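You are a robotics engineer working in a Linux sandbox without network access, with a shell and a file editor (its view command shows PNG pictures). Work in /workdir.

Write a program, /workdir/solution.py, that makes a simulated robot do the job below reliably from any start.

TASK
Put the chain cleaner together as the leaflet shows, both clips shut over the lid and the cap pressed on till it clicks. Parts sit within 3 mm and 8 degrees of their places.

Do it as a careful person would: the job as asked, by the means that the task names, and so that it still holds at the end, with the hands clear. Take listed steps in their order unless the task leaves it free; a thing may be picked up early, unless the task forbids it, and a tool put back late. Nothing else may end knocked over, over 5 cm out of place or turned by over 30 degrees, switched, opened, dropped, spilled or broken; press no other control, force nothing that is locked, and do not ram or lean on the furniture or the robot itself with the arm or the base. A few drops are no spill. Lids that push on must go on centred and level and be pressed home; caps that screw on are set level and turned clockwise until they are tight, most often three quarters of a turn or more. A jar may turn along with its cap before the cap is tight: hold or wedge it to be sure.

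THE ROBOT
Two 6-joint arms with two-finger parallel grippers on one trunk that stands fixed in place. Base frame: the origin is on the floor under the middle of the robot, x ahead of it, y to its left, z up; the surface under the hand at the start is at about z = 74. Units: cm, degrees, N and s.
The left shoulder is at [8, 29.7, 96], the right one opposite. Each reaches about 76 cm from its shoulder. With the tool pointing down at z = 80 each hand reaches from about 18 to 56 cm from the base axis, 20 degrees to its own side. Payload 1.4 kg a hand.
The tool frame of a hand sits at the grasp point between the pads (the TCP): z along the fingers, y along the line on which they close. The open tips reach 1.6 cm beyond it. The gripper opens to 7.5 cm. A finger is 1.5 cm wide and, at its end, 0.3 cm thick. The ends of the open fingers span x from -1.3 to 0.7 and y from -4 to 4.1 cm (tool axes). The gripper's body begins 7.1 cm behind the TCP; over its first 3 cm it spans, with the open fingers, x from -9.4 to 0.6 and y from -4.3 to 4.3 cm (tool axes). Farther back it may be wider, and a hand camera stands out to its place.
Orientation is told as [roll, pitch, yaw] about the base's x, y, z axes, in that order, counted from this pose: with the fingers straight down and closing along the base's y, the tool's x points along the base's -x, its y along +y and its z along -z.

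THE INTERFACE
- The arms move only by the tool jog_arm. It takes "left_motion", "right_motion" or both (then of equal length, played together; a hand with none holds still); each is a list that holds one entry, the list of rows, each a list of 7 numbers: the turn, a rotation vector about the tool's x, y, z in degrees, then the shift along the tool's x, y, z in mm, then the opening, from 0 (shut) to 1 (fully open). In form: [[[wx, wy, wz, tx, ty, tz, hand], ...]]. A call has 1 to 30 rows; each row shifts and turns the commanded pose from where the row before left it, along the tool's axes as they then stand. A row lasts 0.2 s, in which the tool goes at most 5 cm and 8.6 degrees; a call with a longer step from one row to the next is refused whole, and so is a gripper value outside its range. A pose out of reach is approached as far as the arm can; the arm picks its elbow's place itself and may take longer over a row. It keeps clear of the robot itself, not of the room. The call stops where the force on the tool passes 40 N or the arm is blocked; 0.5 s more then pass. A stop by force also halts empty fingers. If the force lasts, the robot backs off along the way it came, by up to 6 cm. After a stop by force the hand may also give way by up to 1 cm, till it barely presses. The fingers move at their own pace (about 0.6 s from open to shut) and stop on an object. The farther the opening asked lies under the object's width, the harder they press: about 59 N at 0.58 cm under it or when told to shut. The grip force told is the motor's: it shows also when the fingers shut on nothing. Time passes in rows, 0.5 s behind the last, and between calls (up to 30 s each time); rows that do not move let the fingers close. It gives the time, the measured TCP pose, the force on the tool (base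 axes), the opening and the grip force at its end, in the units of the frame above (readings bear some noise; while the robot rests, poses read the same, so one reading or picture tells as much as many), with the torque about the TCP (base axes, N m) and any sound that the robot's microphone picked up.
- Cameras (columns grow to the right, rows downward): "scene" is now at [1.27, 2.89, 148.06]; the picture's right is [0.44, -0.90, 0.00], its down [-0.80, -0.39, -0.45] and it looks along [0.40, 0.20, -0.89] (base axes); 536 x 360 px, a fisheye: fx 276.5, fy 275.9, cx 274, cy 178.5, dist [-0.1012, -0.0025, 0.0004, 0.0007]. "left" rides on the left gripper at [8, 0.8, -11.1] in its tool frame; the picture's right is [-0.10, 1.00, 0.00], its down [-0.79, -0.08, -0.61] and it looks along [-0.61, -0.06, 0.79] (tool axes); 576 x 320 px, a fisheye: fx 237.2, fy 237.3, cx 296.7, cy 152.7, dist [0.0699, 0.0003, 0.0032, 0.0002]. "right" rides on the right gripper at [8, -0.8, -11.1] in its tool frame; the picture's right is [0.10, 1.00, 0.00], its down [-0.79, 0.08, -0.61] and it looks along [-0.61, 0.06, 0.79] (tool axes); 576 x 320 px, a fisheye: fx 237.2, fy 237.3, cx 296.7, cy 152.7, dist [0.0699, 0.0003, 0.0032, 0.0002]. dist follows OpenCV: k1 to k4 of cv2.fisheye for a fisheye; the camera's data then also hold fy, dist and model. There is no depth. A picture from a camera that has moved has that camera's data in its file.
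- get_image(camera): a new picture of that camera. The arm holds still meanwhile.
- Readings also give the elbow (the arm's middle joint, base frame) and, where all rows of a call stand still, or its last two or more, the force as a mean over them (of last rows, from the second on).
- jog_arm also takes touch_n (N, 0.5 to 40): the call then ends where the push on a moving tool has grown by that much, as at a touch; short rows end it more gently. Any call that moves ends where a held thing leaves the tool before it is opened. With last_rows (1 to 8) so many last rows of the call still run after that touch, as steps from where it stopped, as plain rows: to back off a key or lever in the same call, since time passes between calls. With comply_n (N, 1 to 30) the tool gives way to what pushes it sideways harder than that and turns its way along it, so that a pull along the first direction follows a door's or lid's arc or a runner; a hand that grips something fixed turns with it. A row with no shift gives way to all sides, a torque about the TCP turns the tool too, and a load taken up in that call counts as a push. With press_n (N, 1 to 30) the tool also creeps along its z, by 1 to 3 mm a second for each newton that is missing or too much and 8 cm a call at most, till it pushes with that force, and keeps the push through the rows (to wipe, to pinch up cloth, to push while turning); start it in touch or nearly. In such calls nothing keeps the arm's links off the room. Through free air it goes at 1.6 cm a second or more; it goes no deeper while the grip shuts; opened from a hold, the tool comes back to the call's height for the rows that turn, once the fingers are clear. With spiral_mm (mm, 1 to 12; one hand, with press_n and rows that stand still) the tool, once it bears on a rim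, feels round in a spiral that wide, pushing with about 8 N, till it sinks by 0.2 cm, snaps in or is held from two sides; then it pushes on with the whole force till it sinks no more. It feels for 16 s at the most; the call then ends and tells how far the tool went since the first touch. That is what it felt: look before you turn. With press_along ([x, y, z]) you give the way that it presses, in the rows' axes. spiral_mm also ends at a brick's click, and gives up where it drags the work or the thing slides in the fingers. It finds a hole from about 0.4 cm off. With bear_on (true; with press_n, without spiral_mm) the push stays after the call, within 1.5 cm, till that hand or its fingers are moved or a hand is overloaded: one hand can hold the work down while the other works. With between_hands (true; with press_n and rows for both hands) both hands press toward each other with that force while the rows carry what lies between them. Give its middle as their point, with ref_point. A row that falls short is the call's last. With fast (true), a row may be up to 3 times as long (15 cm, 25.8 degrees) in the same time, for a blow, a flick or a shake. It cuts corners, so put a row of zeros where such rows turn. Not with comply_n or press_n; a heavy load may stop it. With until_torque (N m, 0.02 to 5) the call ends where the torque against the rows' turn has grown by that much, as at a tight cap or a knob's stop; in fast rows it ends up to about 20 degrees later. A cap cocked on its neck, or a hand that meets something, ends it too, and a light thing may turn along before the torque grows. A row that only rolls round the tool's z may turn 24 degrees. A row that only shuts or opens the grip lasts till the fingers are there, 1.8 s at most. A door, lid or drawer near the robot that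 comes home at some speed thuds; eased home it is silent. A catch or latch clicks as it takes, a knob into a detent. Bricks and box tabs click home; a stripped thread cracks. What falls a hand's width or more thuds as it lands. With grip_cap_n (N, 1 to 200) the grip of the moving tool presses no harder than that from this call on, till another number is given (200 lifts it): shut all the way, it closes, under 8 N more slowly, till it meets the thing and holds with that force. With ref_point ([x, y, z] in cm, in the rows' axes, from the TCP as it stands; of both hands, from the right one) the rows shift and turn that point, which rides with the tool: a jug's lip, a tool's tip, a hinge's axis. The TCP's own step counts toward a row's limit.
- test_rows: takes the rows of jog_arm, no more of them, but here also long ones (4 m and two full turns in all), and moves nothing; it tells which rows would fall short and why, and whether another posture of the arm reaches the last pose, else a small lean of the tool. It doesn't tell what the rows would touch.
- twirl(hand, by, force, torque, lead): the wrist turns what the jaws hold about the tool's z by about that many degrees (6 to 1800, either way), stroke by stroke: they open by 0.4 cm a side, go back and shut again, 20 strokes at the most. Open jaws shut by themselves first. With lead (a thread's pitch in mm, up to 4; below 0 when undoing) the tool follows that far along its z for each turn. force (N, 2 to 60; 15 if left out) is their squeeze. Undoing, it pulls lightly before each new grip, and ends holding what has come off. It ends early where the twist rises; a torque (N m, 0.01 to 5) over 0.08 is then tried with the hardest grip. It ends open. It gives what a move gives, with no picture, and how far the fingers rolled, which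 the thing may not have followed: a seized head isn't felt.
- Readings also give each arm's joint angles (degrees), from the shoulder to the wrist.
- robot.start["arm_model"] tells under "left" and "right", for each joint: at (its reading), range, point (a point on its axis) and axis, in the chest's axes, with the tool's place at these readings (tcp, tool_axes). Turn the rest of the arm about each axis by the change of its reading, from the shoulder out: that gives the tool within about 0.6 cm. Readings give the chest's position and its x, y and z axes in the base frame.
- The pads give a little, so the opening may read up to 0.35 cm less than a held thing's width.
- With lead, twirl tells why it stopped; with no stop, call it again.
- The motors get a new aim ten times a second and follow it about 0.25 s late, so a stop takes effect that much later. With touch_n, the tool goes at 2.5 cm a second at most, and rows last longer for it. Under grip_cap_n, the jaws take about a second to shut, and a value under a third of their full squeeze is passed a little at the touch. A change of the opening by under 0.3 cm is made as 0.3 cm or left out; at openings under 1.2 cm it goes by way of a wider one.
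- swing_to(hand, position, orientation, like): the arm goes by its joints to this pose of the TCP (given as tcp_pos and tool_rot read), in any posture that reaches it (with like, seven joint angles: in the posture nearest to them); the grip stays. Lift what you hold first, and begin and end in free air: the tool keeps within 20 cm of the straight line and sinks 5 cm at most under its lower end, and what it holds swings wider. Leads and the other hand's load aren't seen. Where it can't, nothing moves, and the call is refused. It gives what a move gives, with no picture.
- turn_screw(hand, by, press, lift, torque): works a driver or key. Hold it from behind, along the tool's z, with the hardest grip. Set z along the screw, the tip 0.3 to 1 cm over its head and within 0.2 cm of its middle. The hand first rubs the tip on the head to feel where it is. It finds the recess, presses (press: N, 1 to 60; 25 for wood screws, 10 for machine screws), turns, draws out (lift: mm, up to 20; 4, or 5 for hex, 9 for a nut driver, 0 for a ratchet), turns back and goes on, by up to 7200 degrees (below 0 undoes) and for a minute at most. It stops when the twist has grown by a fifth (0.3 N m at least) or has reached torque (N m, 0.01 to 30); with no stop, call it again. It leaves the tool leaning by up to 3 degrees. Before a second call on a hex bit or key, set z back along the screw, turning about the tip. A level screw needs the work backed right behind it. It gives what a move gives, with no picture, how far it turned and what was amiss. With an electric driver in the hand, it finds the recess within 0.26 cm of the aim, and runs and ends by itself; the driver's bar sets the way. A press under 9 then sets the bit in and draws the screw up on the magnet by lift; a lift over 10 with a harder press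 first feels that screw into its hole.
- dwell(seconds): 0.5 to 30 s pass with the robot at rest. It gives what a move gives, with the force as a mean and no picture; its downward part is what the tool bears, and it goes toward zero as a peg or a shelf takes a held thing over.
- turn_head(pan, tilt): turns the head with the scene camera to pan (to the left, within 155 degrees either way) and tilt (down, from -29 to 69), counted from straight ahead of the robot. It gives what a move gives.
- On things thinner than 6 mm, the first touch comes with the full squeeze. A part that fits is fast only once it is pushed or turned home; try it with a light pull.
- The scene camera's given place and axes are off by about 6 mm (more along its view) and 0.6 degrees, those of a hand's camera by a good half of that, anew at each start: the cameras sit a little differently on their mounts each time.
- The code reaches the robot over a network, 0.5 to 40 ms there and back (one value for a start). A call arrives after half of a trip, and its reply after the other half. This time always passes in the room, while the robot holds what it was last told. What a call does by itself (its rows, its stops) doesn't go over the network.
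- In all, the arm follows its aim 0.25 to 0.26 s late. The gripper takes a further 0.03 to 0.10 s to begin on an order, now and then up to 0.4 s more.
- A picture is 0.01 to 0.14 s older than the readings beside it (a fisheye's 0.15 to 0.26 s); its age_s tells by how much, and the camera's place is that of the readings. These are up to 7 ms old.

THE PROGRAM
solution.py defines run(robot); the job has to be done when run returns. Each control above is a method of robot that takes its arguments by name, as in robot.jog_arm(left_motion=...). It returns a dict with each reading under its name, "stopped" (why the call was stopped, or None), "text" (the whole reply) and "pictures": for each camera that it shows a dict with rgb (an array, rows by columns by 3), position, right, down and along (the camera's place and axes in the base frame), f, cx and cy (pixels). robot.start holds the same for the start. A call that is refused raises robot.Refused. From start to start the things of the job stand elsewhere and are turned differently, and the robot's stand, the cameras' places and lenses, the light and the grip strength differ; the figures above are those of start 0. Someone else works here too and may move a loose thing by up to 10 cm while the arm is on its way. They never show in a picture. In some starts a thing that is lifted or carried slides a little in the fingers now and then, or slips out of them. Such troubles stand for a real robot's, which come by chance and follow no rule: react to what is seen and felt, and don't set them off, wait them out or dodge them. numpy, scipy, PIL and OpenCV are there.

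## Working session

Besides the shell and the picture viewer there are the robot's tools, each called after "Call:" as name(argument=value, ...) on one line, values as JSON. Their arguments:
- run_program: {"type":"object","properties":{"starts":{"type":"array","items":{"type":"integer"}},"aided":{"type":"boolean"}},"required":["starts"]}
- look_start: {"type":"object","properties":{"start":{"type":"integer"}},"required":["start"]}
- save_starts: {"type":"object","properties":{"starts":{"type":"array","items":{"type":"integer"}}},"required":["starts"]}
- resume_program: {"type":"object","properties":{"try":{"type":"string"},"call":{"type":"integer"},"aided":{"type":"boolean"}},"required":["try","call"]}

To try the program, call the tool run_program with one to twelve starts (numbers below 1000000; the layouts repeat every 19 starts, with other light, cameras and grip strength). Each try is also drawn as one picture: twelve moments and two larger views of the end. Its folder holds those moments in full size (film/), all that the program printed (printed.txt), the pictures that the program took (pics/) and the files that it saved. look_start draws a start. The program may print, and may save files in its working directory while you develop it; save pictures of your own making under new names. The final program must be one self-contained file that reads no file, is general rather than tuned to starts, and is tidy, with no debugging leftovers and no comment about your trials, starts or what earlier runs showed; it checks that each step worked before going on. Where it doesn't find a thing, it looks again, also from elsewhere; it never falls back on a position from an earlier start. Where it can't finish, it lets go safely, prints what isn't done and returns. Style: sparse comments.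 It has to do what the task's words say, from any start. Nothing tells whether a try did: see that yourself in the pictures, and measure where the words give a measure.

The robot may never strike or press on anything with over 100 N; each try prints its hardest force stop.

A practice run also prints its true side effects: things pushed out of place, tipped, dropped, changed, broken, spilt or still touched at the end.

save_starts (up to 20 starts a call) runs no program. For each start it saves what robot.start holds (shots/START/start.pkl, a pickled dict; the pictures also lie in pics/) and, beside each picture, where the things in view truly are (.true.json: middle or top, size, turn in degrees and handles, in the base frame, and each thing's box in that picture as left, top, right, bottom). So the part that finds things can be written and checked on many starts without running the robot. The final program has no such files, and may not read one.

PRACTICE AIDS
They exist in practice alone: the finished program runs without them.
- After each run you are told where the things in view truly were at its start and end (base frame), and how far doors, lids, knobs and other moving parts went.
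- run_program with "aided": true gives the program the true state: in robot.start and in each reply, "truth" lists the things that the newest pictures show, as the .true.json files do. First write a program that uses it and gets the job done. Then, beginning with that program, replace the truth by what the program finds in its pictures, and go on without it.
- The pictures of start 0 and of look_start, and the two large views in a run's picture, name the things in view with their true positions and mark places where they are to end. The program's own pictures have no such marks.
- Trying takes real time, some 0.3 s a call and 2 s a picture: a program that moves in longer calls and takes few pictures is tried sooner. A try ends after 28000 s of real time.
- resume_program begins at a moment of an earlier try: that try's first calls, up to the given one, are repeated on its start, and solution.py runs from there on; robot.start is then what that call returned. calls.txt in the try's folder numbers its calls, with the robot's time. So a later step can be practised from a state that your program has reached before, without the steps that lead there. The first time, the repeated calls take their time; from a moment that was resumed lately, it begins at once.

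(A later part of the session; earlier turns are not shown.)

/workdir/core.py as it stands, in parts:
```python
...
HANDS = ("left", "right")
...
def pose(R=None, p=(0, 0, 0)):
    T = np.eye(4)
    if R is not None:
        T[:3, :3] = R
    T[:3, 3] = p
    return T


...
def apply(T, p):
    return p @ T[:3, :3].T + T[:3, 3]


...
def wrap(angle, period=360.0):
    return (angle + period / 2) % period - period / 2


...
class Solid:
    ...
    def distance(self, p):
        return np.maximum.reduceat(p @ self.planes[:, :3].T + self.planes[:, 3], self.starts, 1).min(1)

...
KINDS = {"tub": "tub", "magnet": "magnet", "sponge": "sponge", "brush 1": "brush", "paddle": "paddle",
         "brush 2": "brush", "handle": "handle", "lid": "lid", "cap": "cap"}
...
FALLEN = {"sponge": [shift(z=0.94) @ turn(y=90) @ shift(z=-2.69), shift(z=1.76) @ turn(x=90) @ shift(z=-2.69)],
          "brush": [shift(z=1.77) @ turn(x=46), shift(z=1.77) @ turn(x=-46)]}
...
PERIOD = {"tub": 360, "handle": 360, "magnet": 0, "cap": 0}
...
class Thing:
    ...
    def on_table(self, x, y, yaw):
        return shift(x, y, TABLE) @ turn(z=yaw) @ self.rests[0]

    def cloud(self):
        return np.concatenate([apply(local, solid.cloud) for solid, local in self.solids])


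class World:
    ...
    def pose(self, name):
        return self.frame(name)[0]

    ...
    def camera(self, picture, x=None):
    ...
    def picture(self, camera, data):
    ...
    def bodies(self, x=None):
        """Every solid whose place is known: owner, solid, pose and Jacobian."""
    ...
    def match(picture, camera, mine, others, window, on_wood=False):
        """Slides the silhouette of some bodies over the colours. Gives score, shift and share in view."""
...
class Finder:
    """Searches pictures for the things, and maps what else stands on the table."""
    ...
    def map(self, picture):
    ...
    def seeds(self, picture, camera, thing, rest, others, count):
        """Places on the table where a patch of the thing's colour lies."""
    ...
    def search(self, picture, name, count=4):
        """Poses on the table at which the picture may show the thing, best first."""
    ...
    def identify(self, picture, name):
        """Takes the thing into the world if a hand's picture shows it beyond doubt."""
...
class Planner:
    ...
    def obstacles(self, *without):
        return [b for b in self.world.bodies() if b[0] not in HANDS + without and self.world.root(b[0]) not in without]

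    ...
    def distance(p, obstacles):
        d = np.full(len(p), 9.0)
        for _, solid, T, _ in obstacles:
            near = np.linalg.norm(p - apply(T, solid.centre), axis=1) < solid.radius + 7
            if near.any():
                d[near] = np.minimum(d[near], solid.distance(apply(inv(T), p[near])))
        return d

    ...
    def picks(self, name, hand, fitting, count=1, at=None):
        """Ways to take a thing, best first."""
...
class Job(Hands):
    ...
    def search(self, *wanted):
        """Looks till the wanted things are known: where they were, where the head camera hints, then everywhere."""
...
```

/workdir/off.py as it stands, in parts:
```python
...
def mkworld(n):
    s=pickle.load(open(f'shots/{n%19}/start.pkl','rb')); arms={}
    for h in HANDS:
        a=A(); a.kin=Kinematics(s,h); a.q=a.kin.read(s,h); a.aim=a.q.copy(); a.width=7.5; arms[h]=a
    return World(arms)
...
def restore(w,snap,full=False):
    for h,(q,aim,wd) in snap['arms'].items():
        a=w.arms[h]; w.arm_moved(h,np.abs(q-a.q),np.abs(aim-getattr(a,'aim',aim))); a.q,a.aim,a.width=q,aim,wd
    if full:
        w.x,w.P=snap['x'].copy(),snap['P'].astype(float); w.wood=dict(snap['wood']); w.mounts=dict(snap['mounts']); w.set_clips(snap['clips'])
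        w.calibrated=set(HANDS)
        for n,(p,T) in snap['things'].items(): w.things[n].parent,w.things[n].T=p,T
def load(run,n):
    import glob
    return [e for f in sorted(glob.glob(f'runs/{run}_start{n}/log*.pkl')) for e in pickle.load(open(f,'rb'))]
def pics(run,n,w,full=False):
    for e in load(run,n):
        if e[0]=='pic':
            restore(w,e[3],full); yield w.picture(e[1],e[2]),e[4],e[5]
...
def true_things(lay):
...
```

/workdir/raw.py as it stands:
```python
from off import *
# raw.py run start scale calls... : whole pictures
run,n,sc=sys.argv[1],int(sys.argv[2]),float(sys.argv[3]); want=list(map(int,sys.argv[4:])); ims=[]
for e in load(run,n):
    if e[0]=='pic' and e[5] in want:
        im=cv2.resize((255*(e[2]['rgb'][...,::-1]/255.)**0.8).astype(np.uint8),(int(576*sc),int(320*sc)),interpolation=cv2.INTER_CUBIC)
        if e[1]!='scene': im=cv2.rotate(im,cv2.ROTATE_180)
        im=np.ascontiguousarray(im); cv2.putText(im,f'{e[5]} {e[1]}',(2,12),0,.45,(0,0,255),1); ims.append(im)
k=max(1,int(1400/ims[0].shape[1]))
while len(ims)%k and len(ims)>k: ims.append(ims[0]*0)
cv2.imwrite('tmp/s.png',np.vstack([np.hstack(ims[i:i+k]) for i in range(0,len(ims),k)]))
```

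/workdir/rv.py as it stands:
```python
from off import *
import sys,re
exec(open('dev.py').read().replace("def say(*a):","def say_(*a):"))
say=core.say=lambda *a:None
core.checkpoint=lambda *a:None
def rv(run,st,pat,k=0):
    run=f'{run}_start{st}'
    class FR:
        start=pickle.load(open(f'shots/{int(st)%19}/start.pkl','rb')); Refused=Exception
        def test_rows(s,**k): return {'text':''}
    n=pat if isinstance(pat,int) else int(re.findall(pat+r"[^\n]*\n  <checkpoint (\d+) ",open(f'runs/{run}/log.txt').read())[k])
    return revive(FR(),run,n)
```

```bash
cd /workdir && export OMP_NUM_THREADS=1 OPENBLAS_NUM_THREADS=1; grep -n "identify brush 1" runs/040_start58/log.txt | awk '{print}' | head -24 | cut -c1-90; python3 raw.py 040 58 1.1 246 251; cp tmp/s.png tmp/s1.png; cat t54.py
```

```text
23:      identify brush 1 [22.8 24. ] 90 0.57 0.93 
24:      identify brush 1 [22.8 29.5] 92 0.56 0.78 
32:      identify brush 1 [41.  27.5] 162 0.91 1.83 
33:      identify brush 1 [39.3 41.3] 32 0.88 1.8 
166:      identify brush 1 [92.   3.6] 30 0.55 0.53 [ 0.  -0.7  0.7]
167:      identify brush 1 [92.9  3.9] 175 0.54 0.54 [0.  0.7 0.7]
168:      identify brush 1 [91.3  3.7] 72 0.53 0.54 [ 0.  -0.7  0.7]
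171:      identify brush 1 [17.8 44.7] 0 0.61 0.77 
172:      identify brush 1 [18.  45.1] 175 0.57 0.95 [ 0.  -0.7  0.7]
173:      identify brush 1 [17.9 45.1] 10 0.56 0.77 [0.  0.7 0.7]
178:      identify brush 1 [23.2 49.5] 72 0.49 0.59 
179:      identify brush 1 [23.4 49.6] 172 0.45 0.64 [ 0.  -0.7  0.7]
180:      identify brush 1 [22.8 49.6] -10 0.45 0.64 [0.  0.7 0.7]
187:      identify brush 1 [91.4  2.6] 168 0.56 0.57 [0.  0.7 0.7]
188:      identify brush 1 [90.4  3.4] 27 0.56 0.58 [ 0.  -0.7  0.7]
189:      identify brush 1 [90.7  3.8] 72 0.53 0.53 [ 0.  -0.7  0.7]
190:      identify brush 1 [83.4  2.9] 30 0.52 0.66 
191:      identify brush 1 [ 53.9 -17.2] 50 0.47 0.55 [0.  0.7 0.7]
192:      identify brush 1 [ 52.6 -16.7] 50 0.42 0.6 [ 0.  -0.7  0.7]
208:      identify brush 1 [92.1  3.5] 5 0.55 0.58 [ 0.  -0.7  0.7]
209:      identify brush 1 [90.4  3. ] 53 0.53 0.56 [ 0.  -0.7  0.7]
210:      identify brush 1 [87.3  2.5] 30 0.47 0.56 
211:      identify brush 1 [86.8  2.5] 82 0.43 0.51 
219:      identify brush 1 [22.9 49.6] 85 0.45 0.56 
from rv import *
def mapim(job):
    f=job.finder; w=job.world; s=5
    im=np.zeros(f.bare.shape+(3,),np.uint8); im[f.seen]=60; im[f.bare]=(120,170,200)
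    for r,c in zip(f.room,((0,160,0),(255,0,0),(0,0,255))): im[r<0]=c
    im=cv2.resize(im,None,fx=s,fy=s,interpolation=cv2.INTER_NEAREST)
    for n,t in w.things.items():
        if w.known(n):
            for p in apply(w.pose(n),t.cloud()): cv2.circle(im,(int((p[1]+50.5)*s),int((p[0]-9.5)*s)),1,(255,255,255),-1)
    return im[::-1,::-1]
if __name__=='__main__':
    job=rv('038',39,r"STEP fit \('sponge")
    a=mapim(job); b=cv2.imread('shots/1/pics/000_scene.png') 
    import glob; b=cv2.imread(sorted(glob.glob('runs/038_start39/pics/*scene.png'))[1]); b=cv2.resize(b,(596,400))
    cv2.imwrite('tmp/s.png',np.hstack([a,b]))
```

View /workdir/tmp/s1.png

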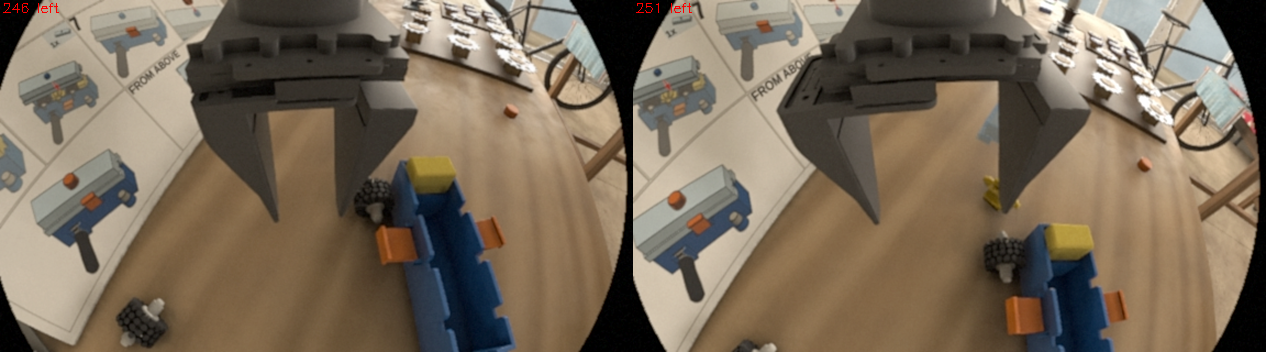

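```bash
cd /workdir && export OMP_NUM_THREADS=1 OPENBLAS_NUM_THREADS=1; cat t47.py; cat > t57.py <<'E'
from off import *
core.say=print
run,n,name=sys.argv[1],int(sys.argv[2]),sys.argv[3].replace('_',' '); want=list(map(int,sys.argv[4:])); w=mkworld(n)
for e in load(run,n):
    if e[0]=='pic' and e[5] in want:
        restore(w,e[6] if len(e)>6 else e[3],True); pic=w.picture(e[1],e[2]); cam=w.camera(pic)[0]; f=Finder(w); f.eye=np.array([0,0,148.])
        th=w.things[name]; th.T=th.parent=None; th.rests[1:]=FALLEN.get(th.kind,[])
        others=[b for b in w.bodies()]
        print(e[5],'seeds',f.seeds(pic,cam,th,th.rests[0],others,8)[:,:2].round(1).tolist(),'\n all',f.seeds(pic,cam,th,th.rests[0],[],12)[:,:2].round(1).tolist())
        print([(round(s,2),T[:2,3].round(1).tolist()) for s,T in f.search(pic,name)][:6]); print(f.identify(pic,name))
E
python3 t57.py 040 58 brush_1 246 251
```

```text
from off import *
# collect near views of loose things, then test identify
name=sys.argv[1]; key=name.split()[0]
if len(sys.argv)>2:
    D=[]
    for n in map(int,sys.argv[3:]):
        w=mkworld(n); K=[]
        for e in load(sys.argv[2],n):
            if e[0]=='pic' and e[1]!='scene' and len(e)>6:
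                c=[t for k,t in true_things(e[4]).items() if k.startswith(key)]
                if not c or e[6]['things'][name][0]: continue
                t=c[0]; restore(w,e[6],True); T=w.pose(e[1])@w.mounts[e[1]]; v=apply(inv(T),t[0])
                if np.linalg.norm(v)<32 and abs(v[0])<.6*v[2] and -.55*v[2]<v[1]<.15*v[2]: K.append((n,e[5],e[1],e[2],e[6],t))
        D+=K[::max(1,len(K)//4)][:5]
    pickle.dump(D,open(f'tmp/id_{key}.pkl','wb'))
o=[]
for n,c,cam,data,s,t in pickle.load(open(f'tmp/id_{key}.pkl','rb')):
    w=mkworld(n); restore(w,s,True); pic=w.picture(cam,data); w.things[name].T=None; f=Finder(w); f.eye=np.array([0,0,148.]); L=[]
    core.say=lambda *a: L.append(a); p=PERIOD.get(KINDS[name],180)
    ok=lambda a: np.linalg.norm(a[2]-t[0][:2])<3 and (not p or abs(wrap(a[3]-t[1],p))<20)
    f.identify(pic,name); o.append(f'{n}/{c}:{max([a[5] for a in L if ok(a)]+[0]):.2f}|{max([a[5] for a in L if not ok(a)]+[0]):.2f}')
print(*o)
246 seeds [[40.2, -7.2], [48.0, 2.3], [40.3, 47.9], [51.9, 38.2], [47.9, 41.3], [68.5, 51.3], [28.8, 16.2], [26.2, 17.2]] 
 all [[40.2, -7.2], [48.0, 2.3], [47.7, 29.0], [39.4, 40.8], [43.7, 22.6], [40.3, 47.9], [51.9, 38.2], [47.9, 41.3], [57.8, 21.1], [68.5, 51.3], [28.8, 16.2], [26.2, 17.2]]
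[]
False
251 seeds [[32.9, -12.7], [43.7, -10.2], [40.6, -29.0], [49.3, 1.4], [43.0, 21.8], [51.9, 38.4], [44.5, 44.2], [58.2, -17.8]] 
 all [[32.9, -12.7], [43.7, -10.2], [40.6, -29.0], [49.3, 1.4], [50.7, 30.4], [40.6, 41.2], [56.2, 16.0], [48.8, 16.3], [43.0, 21.8], [63.4, 21.5], [51.9, 38.4], [44.5, 44.2]]
[(0.22, [40.6, -28.6]), (np.float64(0.2), [33.4, -12.5]), (0.2, [40.9, -30.4])]
False
```

```bash
cd /workdir && export OMP_NUM_THREADS=1 OPENBLAS_NUM_THREADS=1; sed -n 5,36p runs/040_start45/log.txt | cut -c1-120; cat raw.py; python3 - <<'E'
from off import *
print([(e[5],e[1]) for e in load('040',45) if e[0]=='pic' and e[5]<48])
E
```

```text
      [19] l
      identify tub [45.7  4.8] 98 0.7 1.59 
      identify tub [46.   5.2] -85 0.65 1.27 
      identify magnet [ 23.2 -34.4] 0 0.6 1.18 
      identify magnet [ 22.3 -17.9] 0 0.51 1.35 
      identify sponge [42.4 -9.1] 70 0.63 1.56 
      identify lid [59.7  9.8] 158 0.82 1.83 
      route left -50 23 21.3
      [37] l tub 0.81 sponge 0.92 lid 0.90 err [10.6 -9.2 -0. ] -1.3
      identify handle [96.3  3. ] -50 0.63 1.04 
      identify handle [96.3  1.6] 110 0.6 0.68 
      [39] l tub 0.64 sponge 0.89 lid 0.92 err [11.1 -9.4 -0. ] -0.7
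      identify brush 1 [47.3 25.4] -5 0.52 0.85 
      identify brush 1 [47.2 25.4] 123 0.5 0.84 
      identify brush 1 [61.6 -2.7] 140 0.43 0.29 
      identify brush 2 [47.3 25.4] -5 0.52 0.85 
      identify brush 2 [47.2 25.4] 123 0.5 0.84 
      identify brush 2 [61.6 -2.7] 140 0.43 0.29 
      identify handle [44.7 25.5] 90 0.5 1.38 
      identify handle [44.5 25.4] -90 0.49 0.95 
      identify cap [68.8  2.2] 0 0.82 1.67 
      [41] l tub 0.96 sponge 0.94 lid 0.96 cap 0.91 err [10.1 -9.6 -0.1] -0.8
      [43] l tub 0.96 magnet 0.47 handle 0.78 err [10.8 -9.8 -0. ] -0.7
      identify brush 1 [27.5 11.4] 30 0.88 1.76 
      identify brush 2 [36.1 19.2] 83 0.85 1.73 
      [45] l
      identify paddle [38.8 42.7] 80 0.76 1.65 
      identify paddle [19.4 44.6] 45 0.73 0.85 
      identify paddle [19.5 44.6] 142 0.72 0.81 
      identify paddle [39.  42.5] 20 0.6 0.89 
STEP fit ('magnet',) 0
  <checkpoint 45 >
from off import *
# raw.py run start scale calls... : whole pictures
run,n,sc=sys.argv[1],int(sys.argv[2]),float(sys.argv[3]); want=list(map(int,sys.argv[4:])); ims=[]
for e in load(run,n):
    if e[0]=='pic' and e[5] in want:
        im=cv2.resize((255*(e[2]['rgb'][...,::-1]/255.)**0.8).astype(np.uint8),(int(576*sc),int(320*sc)),interpolation=cv2.INTER_CUBIC)
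        if e[1]!='scene': im=cv2.rotate(im,cv2.ROTATE_180)
        im=np.ascontiguousarray(im); cv2.putText(im,f'{e[5]} {e[1]}',(2,12),0,.45,(0,0,255),1); ims.append(im)
k=max(1,int(1400/ims[0].shape[1]))
while len(ims)%k and len(ims)>k: ims.append(ims[0]*0)
cv2.imwrite('tmp/s.png',np.vstack([np.hstack(ims[i:i+k]) for i in range(0,len(ims),k)]))
[(5, 'scene'), (8, 'scene'), (11, 'scene'), (19, 'left'), (23, 'scene'), (26, 'scene'), (29, 'scene'), (37, 'left'), (39, 'left'), (41, 'left'), (43, 'left'), (45, 'left'), (47, 'left')]
```

```bash
cd /workdir && export OMP_NUM_THREADS=1 OPENBLAS_NUM_THREADS=1; python3 raw.py 040 45 1.2 19 43; grep -n "magnet\|SHINY" src/[a-e]*.py; sed -n 1,75p src/d_picture.py
```

```text
src/c_models.py:53:    "magnet": [Solid("steel", [lathe([(0.79, 2.05), (0.72, 2.19)])]), Solid("mirror", [lathe([(0.78, 0.02), (0.78, 2.05)])])],
src/d_picture.py:5:SHINY = ("steel", "mirror")
src/d_picture.py:90:        if colour in SHINY:
src/d_picture.py:114:        if colour in SHINY:


# ---------------------------------------------------------------- pictures

SHINY = ("steel", "mirror")
USUAL_WOOD = np.float32([0.25, -0.37, 4.5])


class Picture:
    """A fisheye picture, with colours told relative to the table's wood."""

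    def __init__(self, data, wood=None):
        self.focal = np.array([data["f"], data["fy"]], float)
        self.middle = np.array([data["cx"], data["cy"]], float) - 0.5
        self.dist = np.array(data["dist"], float)
        self.lens = np.zeros(4)
        axes = np.array([data["right"], data["down"], data["along"]]).T
        self.given = pose(Rotation.from_matrix(axes).as_matrix(), data["position"])
        self.rgb = cv2.GaussianBlur(data["rgb"].astype(np.float32), (0, 0), 0.6)
        self.size = np.array(self.rgb.shape[1::-1])
        log = np.log(self.rgb + 6)
        tone = np.dstack([log[..., 0] - log[..., 1], log[..., 2] - log[..., 1], log.mean(2)])
        self.wood = self.find_wood(tone, wood)
        self.red, self.blue, self.light = np.moveaxis(tone - (USUAL_WOOD if self.wood is None else self.wood), 2, 0)
        self.maps = {}

    def find_wood(self, tone, known):
        uv = np.mgrid[:self.size[0]:4, :self.size[1]:4].reshape(2, -1).T
        spot = on_plane(self.given, self.ray(uv), TABLE)
        uv = uv[(np.linalg.norm(spot[:, :2] - (43, 10), axis=1) < 22) & self.shows(uv)]
        tones = tone[uv[:, 1], uv[:, 0]]
        if known is None:
            tones = tones[tones[:, 0] - tones[:, 1] > 0.15]
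        else:
            tones = tones[np.abs(tones[:, :2] - known[:2]).max(1) < 0.12]
        if len(tones) < 200:
            return known
        wood = np.median(tones, 0)
        return wood if known is None else np.r_[known[:2], wood[2]]

    def project(self, p, lens=None):
        lens = self.lens if lens is None else lens
        r = np.hypot(p[..., 0], p[..., 1]) + 1e-9
        t = np.arctan2(r, p[..., 2])
        return p[..., :2] * (t * self.stretch(t, lens) / r)[..., None] * self.focal + self.middle + lens[2:]

    def stretch(self, t, lens):
        k, u = self.dist, t * t
        return 1 + lens[0] + u * (k[0] + lens[1] + u * (k[1] + u * (k[2] + u * k[3])))

    def ray(self, uv):
        m = (np.asarray(uv, float) - self.middle - self.lens[2:]) / self.focal
        d = np.linalg.norm(m, axis=-1) + 1e-9
        t = d
        for _ in range(8):
            t = np.minimum(d / self.stretch(t, self.lens), 1.6)
        return np.concatenate([m * (np.sin(t) / d)[..., None], np.cos(t)[..., None]], -1)

    def shows(self, uv, border=3):
        inside = ((uv >= border) & (uv < self.size - border - 1)).all(-1)
        return inside & (np.linalg.norm(uv - self.middle, axis=-1) < 255)

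    def likeness(self, colour):
        if colour not in self.maps:
            self.maps[colour] = self.classify(colour).astype(np.float32)
        return self.maps[colour]

    def classify(self, colour):
        red, blue, light = self.red, self.blue, self.light
        cool = blue - red

        def over(value, limit, soft):
            return sigmoid((value - limit) / soft)

        if colour == "blue":
```

View /workdir/tmp/s.png

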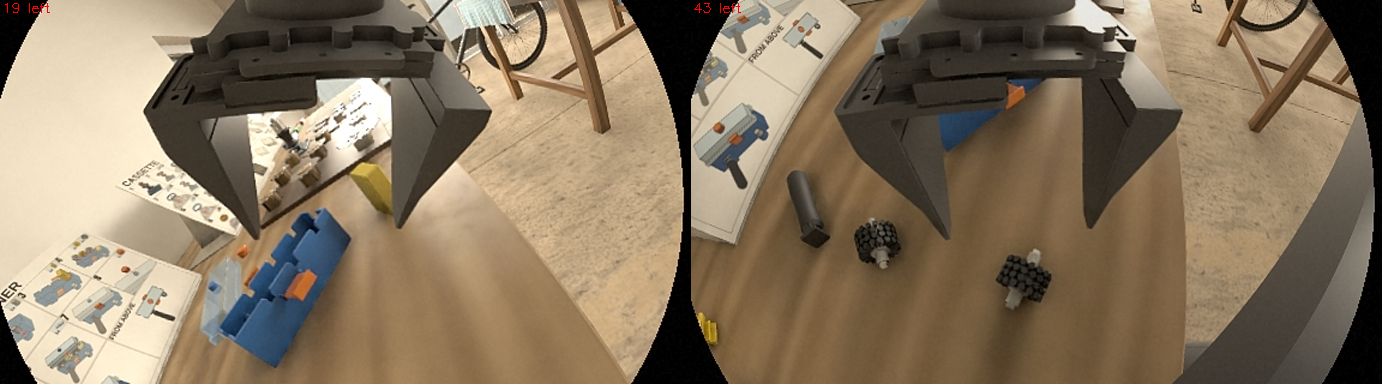

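```bash
cd /workdir && export OMP_NUM_THREADS=1 OPENBLAS_NUM_THREADS=1; cat > t58.py <<'E'
from off import *
import re,glob,os
D=pickle.load(open('tmp/idstat.pkl','rb')) if os.path.exists('tmp/idstat.pkl') else {}
for d in sorted(glob.glob('runs/03[789]_start*')+glob.glob('runs/04?_start*')):
    if d in D or not os.path.exists(d+'/log.txt'): continue
    run,n=d[5:8],int(d.split('start')[1]); pics={e[5]:(np.array(e[2]['position']),true_things(e[4])) for e in load(run,n) if e[0]=='pic'}; out=[]; c=None
    for l in open(d+'/log.txt'):
        m=re.match(r' +\[(\d+)\] [lr]\b',l)
        if m: c=int(m[1])
        m=re.match(r' +identify (\w+)[ 12]* \[ *(\S+) +(\S+) *\] (\S+) (\S+) (\S+) (.*)',l)
        if m and c in pics:
            k=m[1]; p=np.array([float(m[2]),float(m[3])]); eye,tr=pics[c]; per=PERIOD.get(k,180)
            cand=[t for kk,t in tr.items() if KINDS[kk]==k]; t=min(cand,key=lambda t:np.linalg.norm(t[0][:2]-p)) if cand else None
            dist=np.linalg.norm(t[0][:2]-p) if t else 99; dy=abs(wrap(float(m[4])-t[1],per)) if t and per else 0
            out.append((k,c,p,np.linalg.norm(np.r_[p,74]-eye),float(m[5]),float(m[6]),dist,dy,bool(m[7].strip())))
    D[d]=out
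pickle.dump(D,open('tmp/idstat.pkl','wb'))
for k in ('tub','magnet','sponge','brush','paddle','handle','lid','cap'):
    print(k)
    for lo,hi in ((0,26),(26,32),(32,38),(38,47)):
        T=[];F=[];W=[]
        for d,out in D.items():
            for c in {o[1] for o in out}:
                o=[o for o in out if o[0]==k and o[1]==c and lo<=o[3]<hi]
                t=[x for x in o if x[6]<4.5]; f=[x for x in o if x[6]>=4.5]
                if t:
                    b=max(t,key=lambda x:x[5]); (T if b[7]<25 else W).append(b[5])
                if f: b=max(f,key=lambda x:x[5]); F.append((b[5],d[5:].replace('_start','/'),c))
        print('  ',lo,hi,'true',len(T),np.percentile(T,(0,10,25,50)).round(2) if T else '','misturned',sorted(W)[-3:],'false',len(F),sorted(F)[-3:])
E
python3 t58.py
```

```text
tub
   0 26 true 8 [1.23 1.36 1.5  1.6 ] misturned [0.66, 0.9] false 0 []
   26 32 true 29 [1.25 1.31 1.43 1.63] misturned [] false 0 []
   32 38 true 23 [1.18 1.46 1.54 1.61] misturned [] false 4 [(0.8, '040/55', 16), (0.93, '040/55', 20), (1.04, '040/55', 18)]
   38 47 true 0  misturned [] false 1 [(0.64, '040/55', 18)]
magnet
   0 26 true 35 [0.35 1.34 1.4  1.56] misturned [] false 17 [(1.06, '039/45', 19), (1.08, '039/45', 38), (1.17, '037/29', 17)]
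   26 32 true 8 [0.95 1.15 1.38 1.64] misturned [] false 26 [(1.17, '040/42', 58), (1.34, '040/42', 39), (1.35, '040/45', 19)]
   32 38 true 7 [0.93 1.13 1.43 1.73] misturned [] false 19 [(1.15, '040/42', 14), (1.19, '037/33', 18), (1.32, '038/25', 14)]
   38 47 true 7 [1.68 1.7  1.72 1.75] misturned [] false 34 [(1.31, '037/26', 39), (1.33, '040/54', 34), (1.54, '040/55', 14)]
sponge
   0 26 true 29 [1.01 1.34 1.44 1.57] misturned [0.91, 1.03, 1.12] false 14 [(0.79, '040/58', 34), (0.9, '037/23', 29), (0.95, '039/48', 44)]
   26 32 true 21 [0.94 1.09 1.2  1.56] misturned [1.13] false 2 [(0.74, '039/50', 18), (1.26, '038/39', 281)]
   32 38 true 4 [1.4  1.44 1.49 1.59] misturned [0.99, 1.3, 1.47] false 7 [(0.92, '039/39', 182), (1.08, '039/39', 206), (1.09, '039/39', 208)]
   38 47 true 9 [1.35 1.41 1.48 1.67] misturned [] false 16 [(0.89, '038/25', 14), (1.26, '039/47', 14), (1.4, '037/28', 14)]
brush
   0 26 true 52 [1.15 1.47 1.58 1.7 ] misturned [] false 34 [(0.93, '040/58', 36), (0.95, '040/58', 313), (0.99, '040/58', 743)]
   26 32 true 15 [1.14 1.27 1.49 1.6 ] misturned [0.5, 0.61] false 17 [(0.72, '040/51', 37), (0.74, '039/40', 29), (0.85, '040/52', 32)]
   32 38 true 17 [1.39 1.51 1.63 1.68] misturned [1.33] false 16 [(0.7, '040/51', 20), (0.75, '038/25', 14), (0.94, '039/44', 15)]
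   38 47 true 11 [1.18 1.49 1.54 1.74] misturned [0.78] false 30 [(0.91, '040/53', 14), (1.39, '037/24', 14), (1.51, '038/38', 14)]
paddle
   0 26 true 34 [0.76 1.33 1.44 1.49] misturned [] false 7 [(0.85, '037/24', 14), (0.86, '038/40', 32), (1.12, '039/48', 42)]
   26 32 true 2 [1.18 1.19 1.2  1.21] misturned [1.0, 1.24, 1.29] false 1 [(0.85, '040/45', 45)]
   32 38 true 3 [1.01 1.04 1.1  1.18] misturned [] false 1 [(0.6, '039/47', 14)]
   38 47 true 11 [1.12 1.21 1.37 1.4 ] misturned [1.4, 1.41, 1.45] false 4 [(0.7, '040/59', 14), (0.81, '038/25', 14), (0.98, '040/58', 34)]
handle
   0 26 true 104 [0.95 1.29 1.59 1.7 ] misturned [1.07, 1.1, 1.12] false 18 [(0.99, '038/26', 496), (1.08, '037/29', 142), (1.29, '038/32', 19)]
   26 32 true 8 [0.98 1.14 1.51 1.72] misturned [1.1, 1.15, 1.55] false 30 [(1.01, '040/58', 17), (1.1, '039/47', 419), (1.14, '037/34', 332)]
   32 38 true 7 [1.18 1.29 1.44 1.57] misturned [] false 21 [(1.07, '037/29', 700), (1.13, '037/28', 42), (1.2, '037/37', 34)]
   38 47 true 9 [1.29 1.47 1.76 1.76] misturned [1.71] false 31 [(1.04, '040/45', 37), (1.07, '040/51', 344), (1.1, '038/25', 14)]
lid
   0 26 true 67 [0.77 0.93 1.02 1.41] misturned [] false 17 [(1.06, '037/37', 892), (1.06, '039/46', 413), (1.25, '037/37', 598)]
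   26 32 true 13 [0.88 0.94 1.   1.22] misturned [0.61] false 4 [(0.75, '037/37', 677), (0.87, '037/37', 449), (0.93, '037/37', 1259)]
   32 38 true 16 [0.81 1.06 1.25 1.31] misturned [] false 3 [(0.58, '037/37', 1481), (0.84, '037/37', 1259), (0.88, '037/37', 864)]
   38 47 true 16 [1.22 1.4  1.52 1.64] misturned [0.88] false 4 [(1.1, '037/37', 1604), (1.18, '037/37', 1481), (1.22, '037/37', 1370)]
cap
   0 26 true 21 [0.94 1.39 1.51 1.7 ] misturned [] false 0 []
   26 32 true 7 [1.57 1.67 1.73 1.75] misturned [] false 0 []
   32 38 true 10 [1.37 1.55 1.68 1.73] misturned [] false 1 [(0.87, '037/26', 14)]
   38 47 true 14 [1.3  1.45 1.57 1.71] misturned [] false 2 [(0.92, '037/26', 14), (0.93, '037/26', 16)]
```

```bash
cd /workdir && python3 - <<'E'
import pickle,numpy as np
D=pickle.load(open('tmp/idstat.pkl','rb'))
A=[(d[5:].replace('_start','/'),)+o for d,out in D.items() for o in out if o[0]=='magnet']
print('true',sorted((o[6],o[5],int(o[4])) for o in A if o[7]<4.5)[:26])
print('false',[(o[0],o[2],o[3].tolist(),int(o[4]),o[5],o[6],int(o[7])) for o in sorted(A,key=lambda o:-o[6]) if o[7]>=4.5][:12])
E
sed -n 75,131p src/d_picture.py
```

```text
true [(0.35, 0.48, 24), (0.93, 0.8, 34), (0.95, 0.43, 28), (1.1, 0.49, 34), (1.23, 0.47, 27), (1.25, 0.82, 19), (1.26, 0.44, 32), (1.31, 0.74, 22), (1.33, 0.88, 19), (1.36, 0.79, 19), (1.36, 0.84, 20), (1.4, 0.66, 19), (1.4, 0.78, 20), (1.4, 0.81, 21), (1.41, 0.74, 18), (1.41, 0.76, 18), (1.43, 0.58, 28), (1.44, 0.57, 15), (1.44, 0.62, 24), (1.48, 0.89, 20), (1.48, 0.89, 20), (1.52, 0.74, 17), (1.52, 0.78, 19), (1.54, 0.89, 20), (1.55, 0.68, 24), (1.56, 0.74, 23)]
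false [('040/55', 14, [58.9, 9.8], 39, 0.87, 1.54, 11), ('040/45', 19, [22.3, -17.9], 30, 0.51, 1.35, 37), ('040/42', 39, [42.4, -12.4], 27, 0.65, 1.34, 29), ('040/54', 34, [32.9, -14.0], 43, 0.66, 1.33, 37), ('038/25', 14, [43.9, 37.2], 36, 0.59, 1.32, 35), ('037/26', 39, [34.7, -17.6], 40, 0.57, 1.31, 33), ('038/25', 14, [43.7, 37.4], 36, 0.59, 1.29, 35), ('039/46', 14, [60.9, 22.6], 43, 0.67, 1.29, 19), ('038/22', 16, [53.7, 14.8], 40, 0.55, 1.25, 26), ('039/46', 14, [49.3, 49.8], 44, 0.68, 1.25, 12), ('037/36', 14, [41.5, 47.3], 40, 0.56, 1.23, 45), ('038/31', 18, [49.7, 20.6], 39, 0.61, 1.22, 37)]
        if colour == "blue":
            return over(cool, 0.85, 0.1)
        if colour == "clear":
            return over(cool, 0.42, 0.06) * over(-cool, -1.5, 0.1) * over(light, -0.45, 0.1)
        if colour == "yellow":
            return over(-blue - 1.5 * red, 0.2, 0.04) * over(-red - 0.05 * blue, -0.08, 0.025) * over(-blue, 0.03, 0.03)
        if colour == "orange":
            return over(red, 0.17, 0.03) * over(-blue, -0.1, 0.05)
        if colour == "paint":
            return np.maximum(over(cool, 0.62, 0.03) * over(-light, 0.2, 0.03), over(red, 0.45, 0.03))
        if colour == "wood":
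            return over(-np.abs(red + 0.6 * blue), -0.1, 0.02) * over(-np.abs(blue), -0.2, 0.03) * over(light, -0.9, 0.1)
        if colour == "table":
            red, blue = (cv2.GaussianBlur(m, (0, 0), 1.2) for m in (red, blue))
            return over(-np.abs(red + 0.3 * blue), -0.045, 0.008) * over(-np.abs(blue + 0.02), -0.09, 0.01)
        if colour in SHINY:
            near = [cv2.medianBlur(np.uint8(np.clip(128 + 100 * m, 0, 255)), 31) / 100 - 1.28 for m in (cool, light)]
            if colour == "steel":
                return over(cool - np.minimum(near[0], 0.08), 0.13, 0.03) * over(-cool, -0.95, 0.08) * over(light, -0.8, 0.1)
            return over(near[1] - light, 0.1, 0.04) * over(-np.abs(cool + 0.15), -0.28, 0.04) * over(light, -1.2, 0.1)
        neutral = over(cool, 0.13, 0.05) * over(-cool, -0.9, 0.08)
        if colour == "black":
            return np.maximum(neutral, over(-np.abs(cool), -0.9, 0.08) * over(-light, 1.0, 0.1)) * over(-light, 0.3, 0.1)
        if colour == "gloss":
            black = self.likeness("black")
            return np.minimum(1, 0.5 * black + 0.7 * neutral * ndimage.maximum_filter(black, 3 if self.camera == "scene" else 21))
        if colour == "pale":
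            return neutral * over(light, -0.55, 0.1)
        if colour == "paper":
            return over(cool, 0.25, 0.05) * over(light, 0.3, 0.05)
        return neutral * over(cool, 0.22, 0.05) * over(-light, -0.3, 0.1)

    def find_edges(self, uv, normal, reach, colour, outline):
        """The best edge within reach along each normal: its offset and a weight."""
        s = np.arange(-reach - 2, reach + 2.01, 0.5)
        path = uv[:, None] + s[None, :, None] * normal[:, None]
        rgb, like = sample(self.rgb, path), sample(self.likeness(colour), path)
        step, hue = rgb[:, 5:-3] - rgb[:, 3:-5], unit(rgb[:, 4:-4] + 5)
        before, after, s = like[:, :-8], like[:, 8:], s[4:-4]
        if colour in SHINY:
            fits = np.ones_like(before)
        else:
            fits = np.where(outline[:, None], before * (1 - 0.85 * after), before * after)
            step -= 0.6 * outline[:, None, None] * hue * (step * hue).sum(2, keepdims=True)
        g = np.linalg.norm(step, axis=2)
        score = np.zeros_like(g)
        score[:, 1:-1] = (g[:, 1:-1] >= g[:, 2:]) & (g[:, 1:-1] > g[:, :-2])
        score *= fits * g * g / (g * g + (12 if colour == "gloss" else 40))
        i = np.arange(len(uv))
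        j = (score * np.sqrt(g) * np.exp(-0.7 * (s / reach) ** 2)).argmax(1).clip(1, len(s) - 2)
        a, b, c = g[i, j - 1], g[i, j], g[i, j + 1]
        return s[j] + 0.25 * np.clip((a - c) / (a - 2 * b + c - 1e-6), -1, 1), score[i, j] * (score[i, j] > 0.12)


def on_plane(camera, rays, z):
    d = rays @ camera[:3, :3].T
    return camera[:3, 3] + d * ((z - camera[2, 3]) / np.minimum(d[..., 2:], -1e-3))
```

```bash
cd /workdir && export OMP_NUM_THREADS=1 OPENBLAS_NUM_THREADS=1; cat > t59.py <<'E'
from rv import *
job=rv('040',59,r"STEP fit \('brush 1"); w=job.world; pl=job.planner; rng=np.random.default_rng(1)
tub=w.pose('tub')
for name in ('brush 1','handle','lid','cap','magnet','sponge'):
    th=job.things[name]; keep=th.parent,th.T; res=[]
    while len(res)<16:
        p=apply(tub,np.r_[rng.uniform(-16,16),rng.uniform(-12,12),0]); T=th.on_table(*p[:2],rng.uniform(0,360))
        d=pl.distance(apply(T,th.cloud()),pl.obstacles(name)).min()
        if 0.2<d<1.2 and p[0]>24:
            th.parent,th.T=None,T
            res.append('F' if pl.picks(name,'left',True) else 'm' if any(pl.picks(name,h,False) for h in HANDS) else '-')
    th.parent,th.T=keep; print(name,''.join(sorted(res)))
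E
time python3 t59.py; grep -h "has moved\|not where it was" runs/03[789]_*/log.txt runs/040*/log.txt | sort | uniq -c
```

```text
brush 1 -FFFFFFFFFFmmmmm
handle ---------FFmmmmm
lid FFFFFFFFFFFmmmmm
cap ---FFFFFFFFFFFFF
magnet ---FFFFFFFFFFFFm
sponge FFFFFFFmmmmmmmmm
      1   FAILED the brush 1 has moved
      1   FAILED the brush 1 is not where it was
      1   FAILED the brush 2 has moved
      1   FAILED the lid has moved
      1   FAILED the lid is not where it was
      2   FAILED the magnet has moved
      1   FAILED the paddle has moved
      1   FAILED the paddle is not where it was
      1   FAILED the sponge is not where it was
      2   FAILED the tub has moved
      1   FAILED the tub is not where it was
real	0m29.709s
user	0m29.530s
sys	0m0.112s
```

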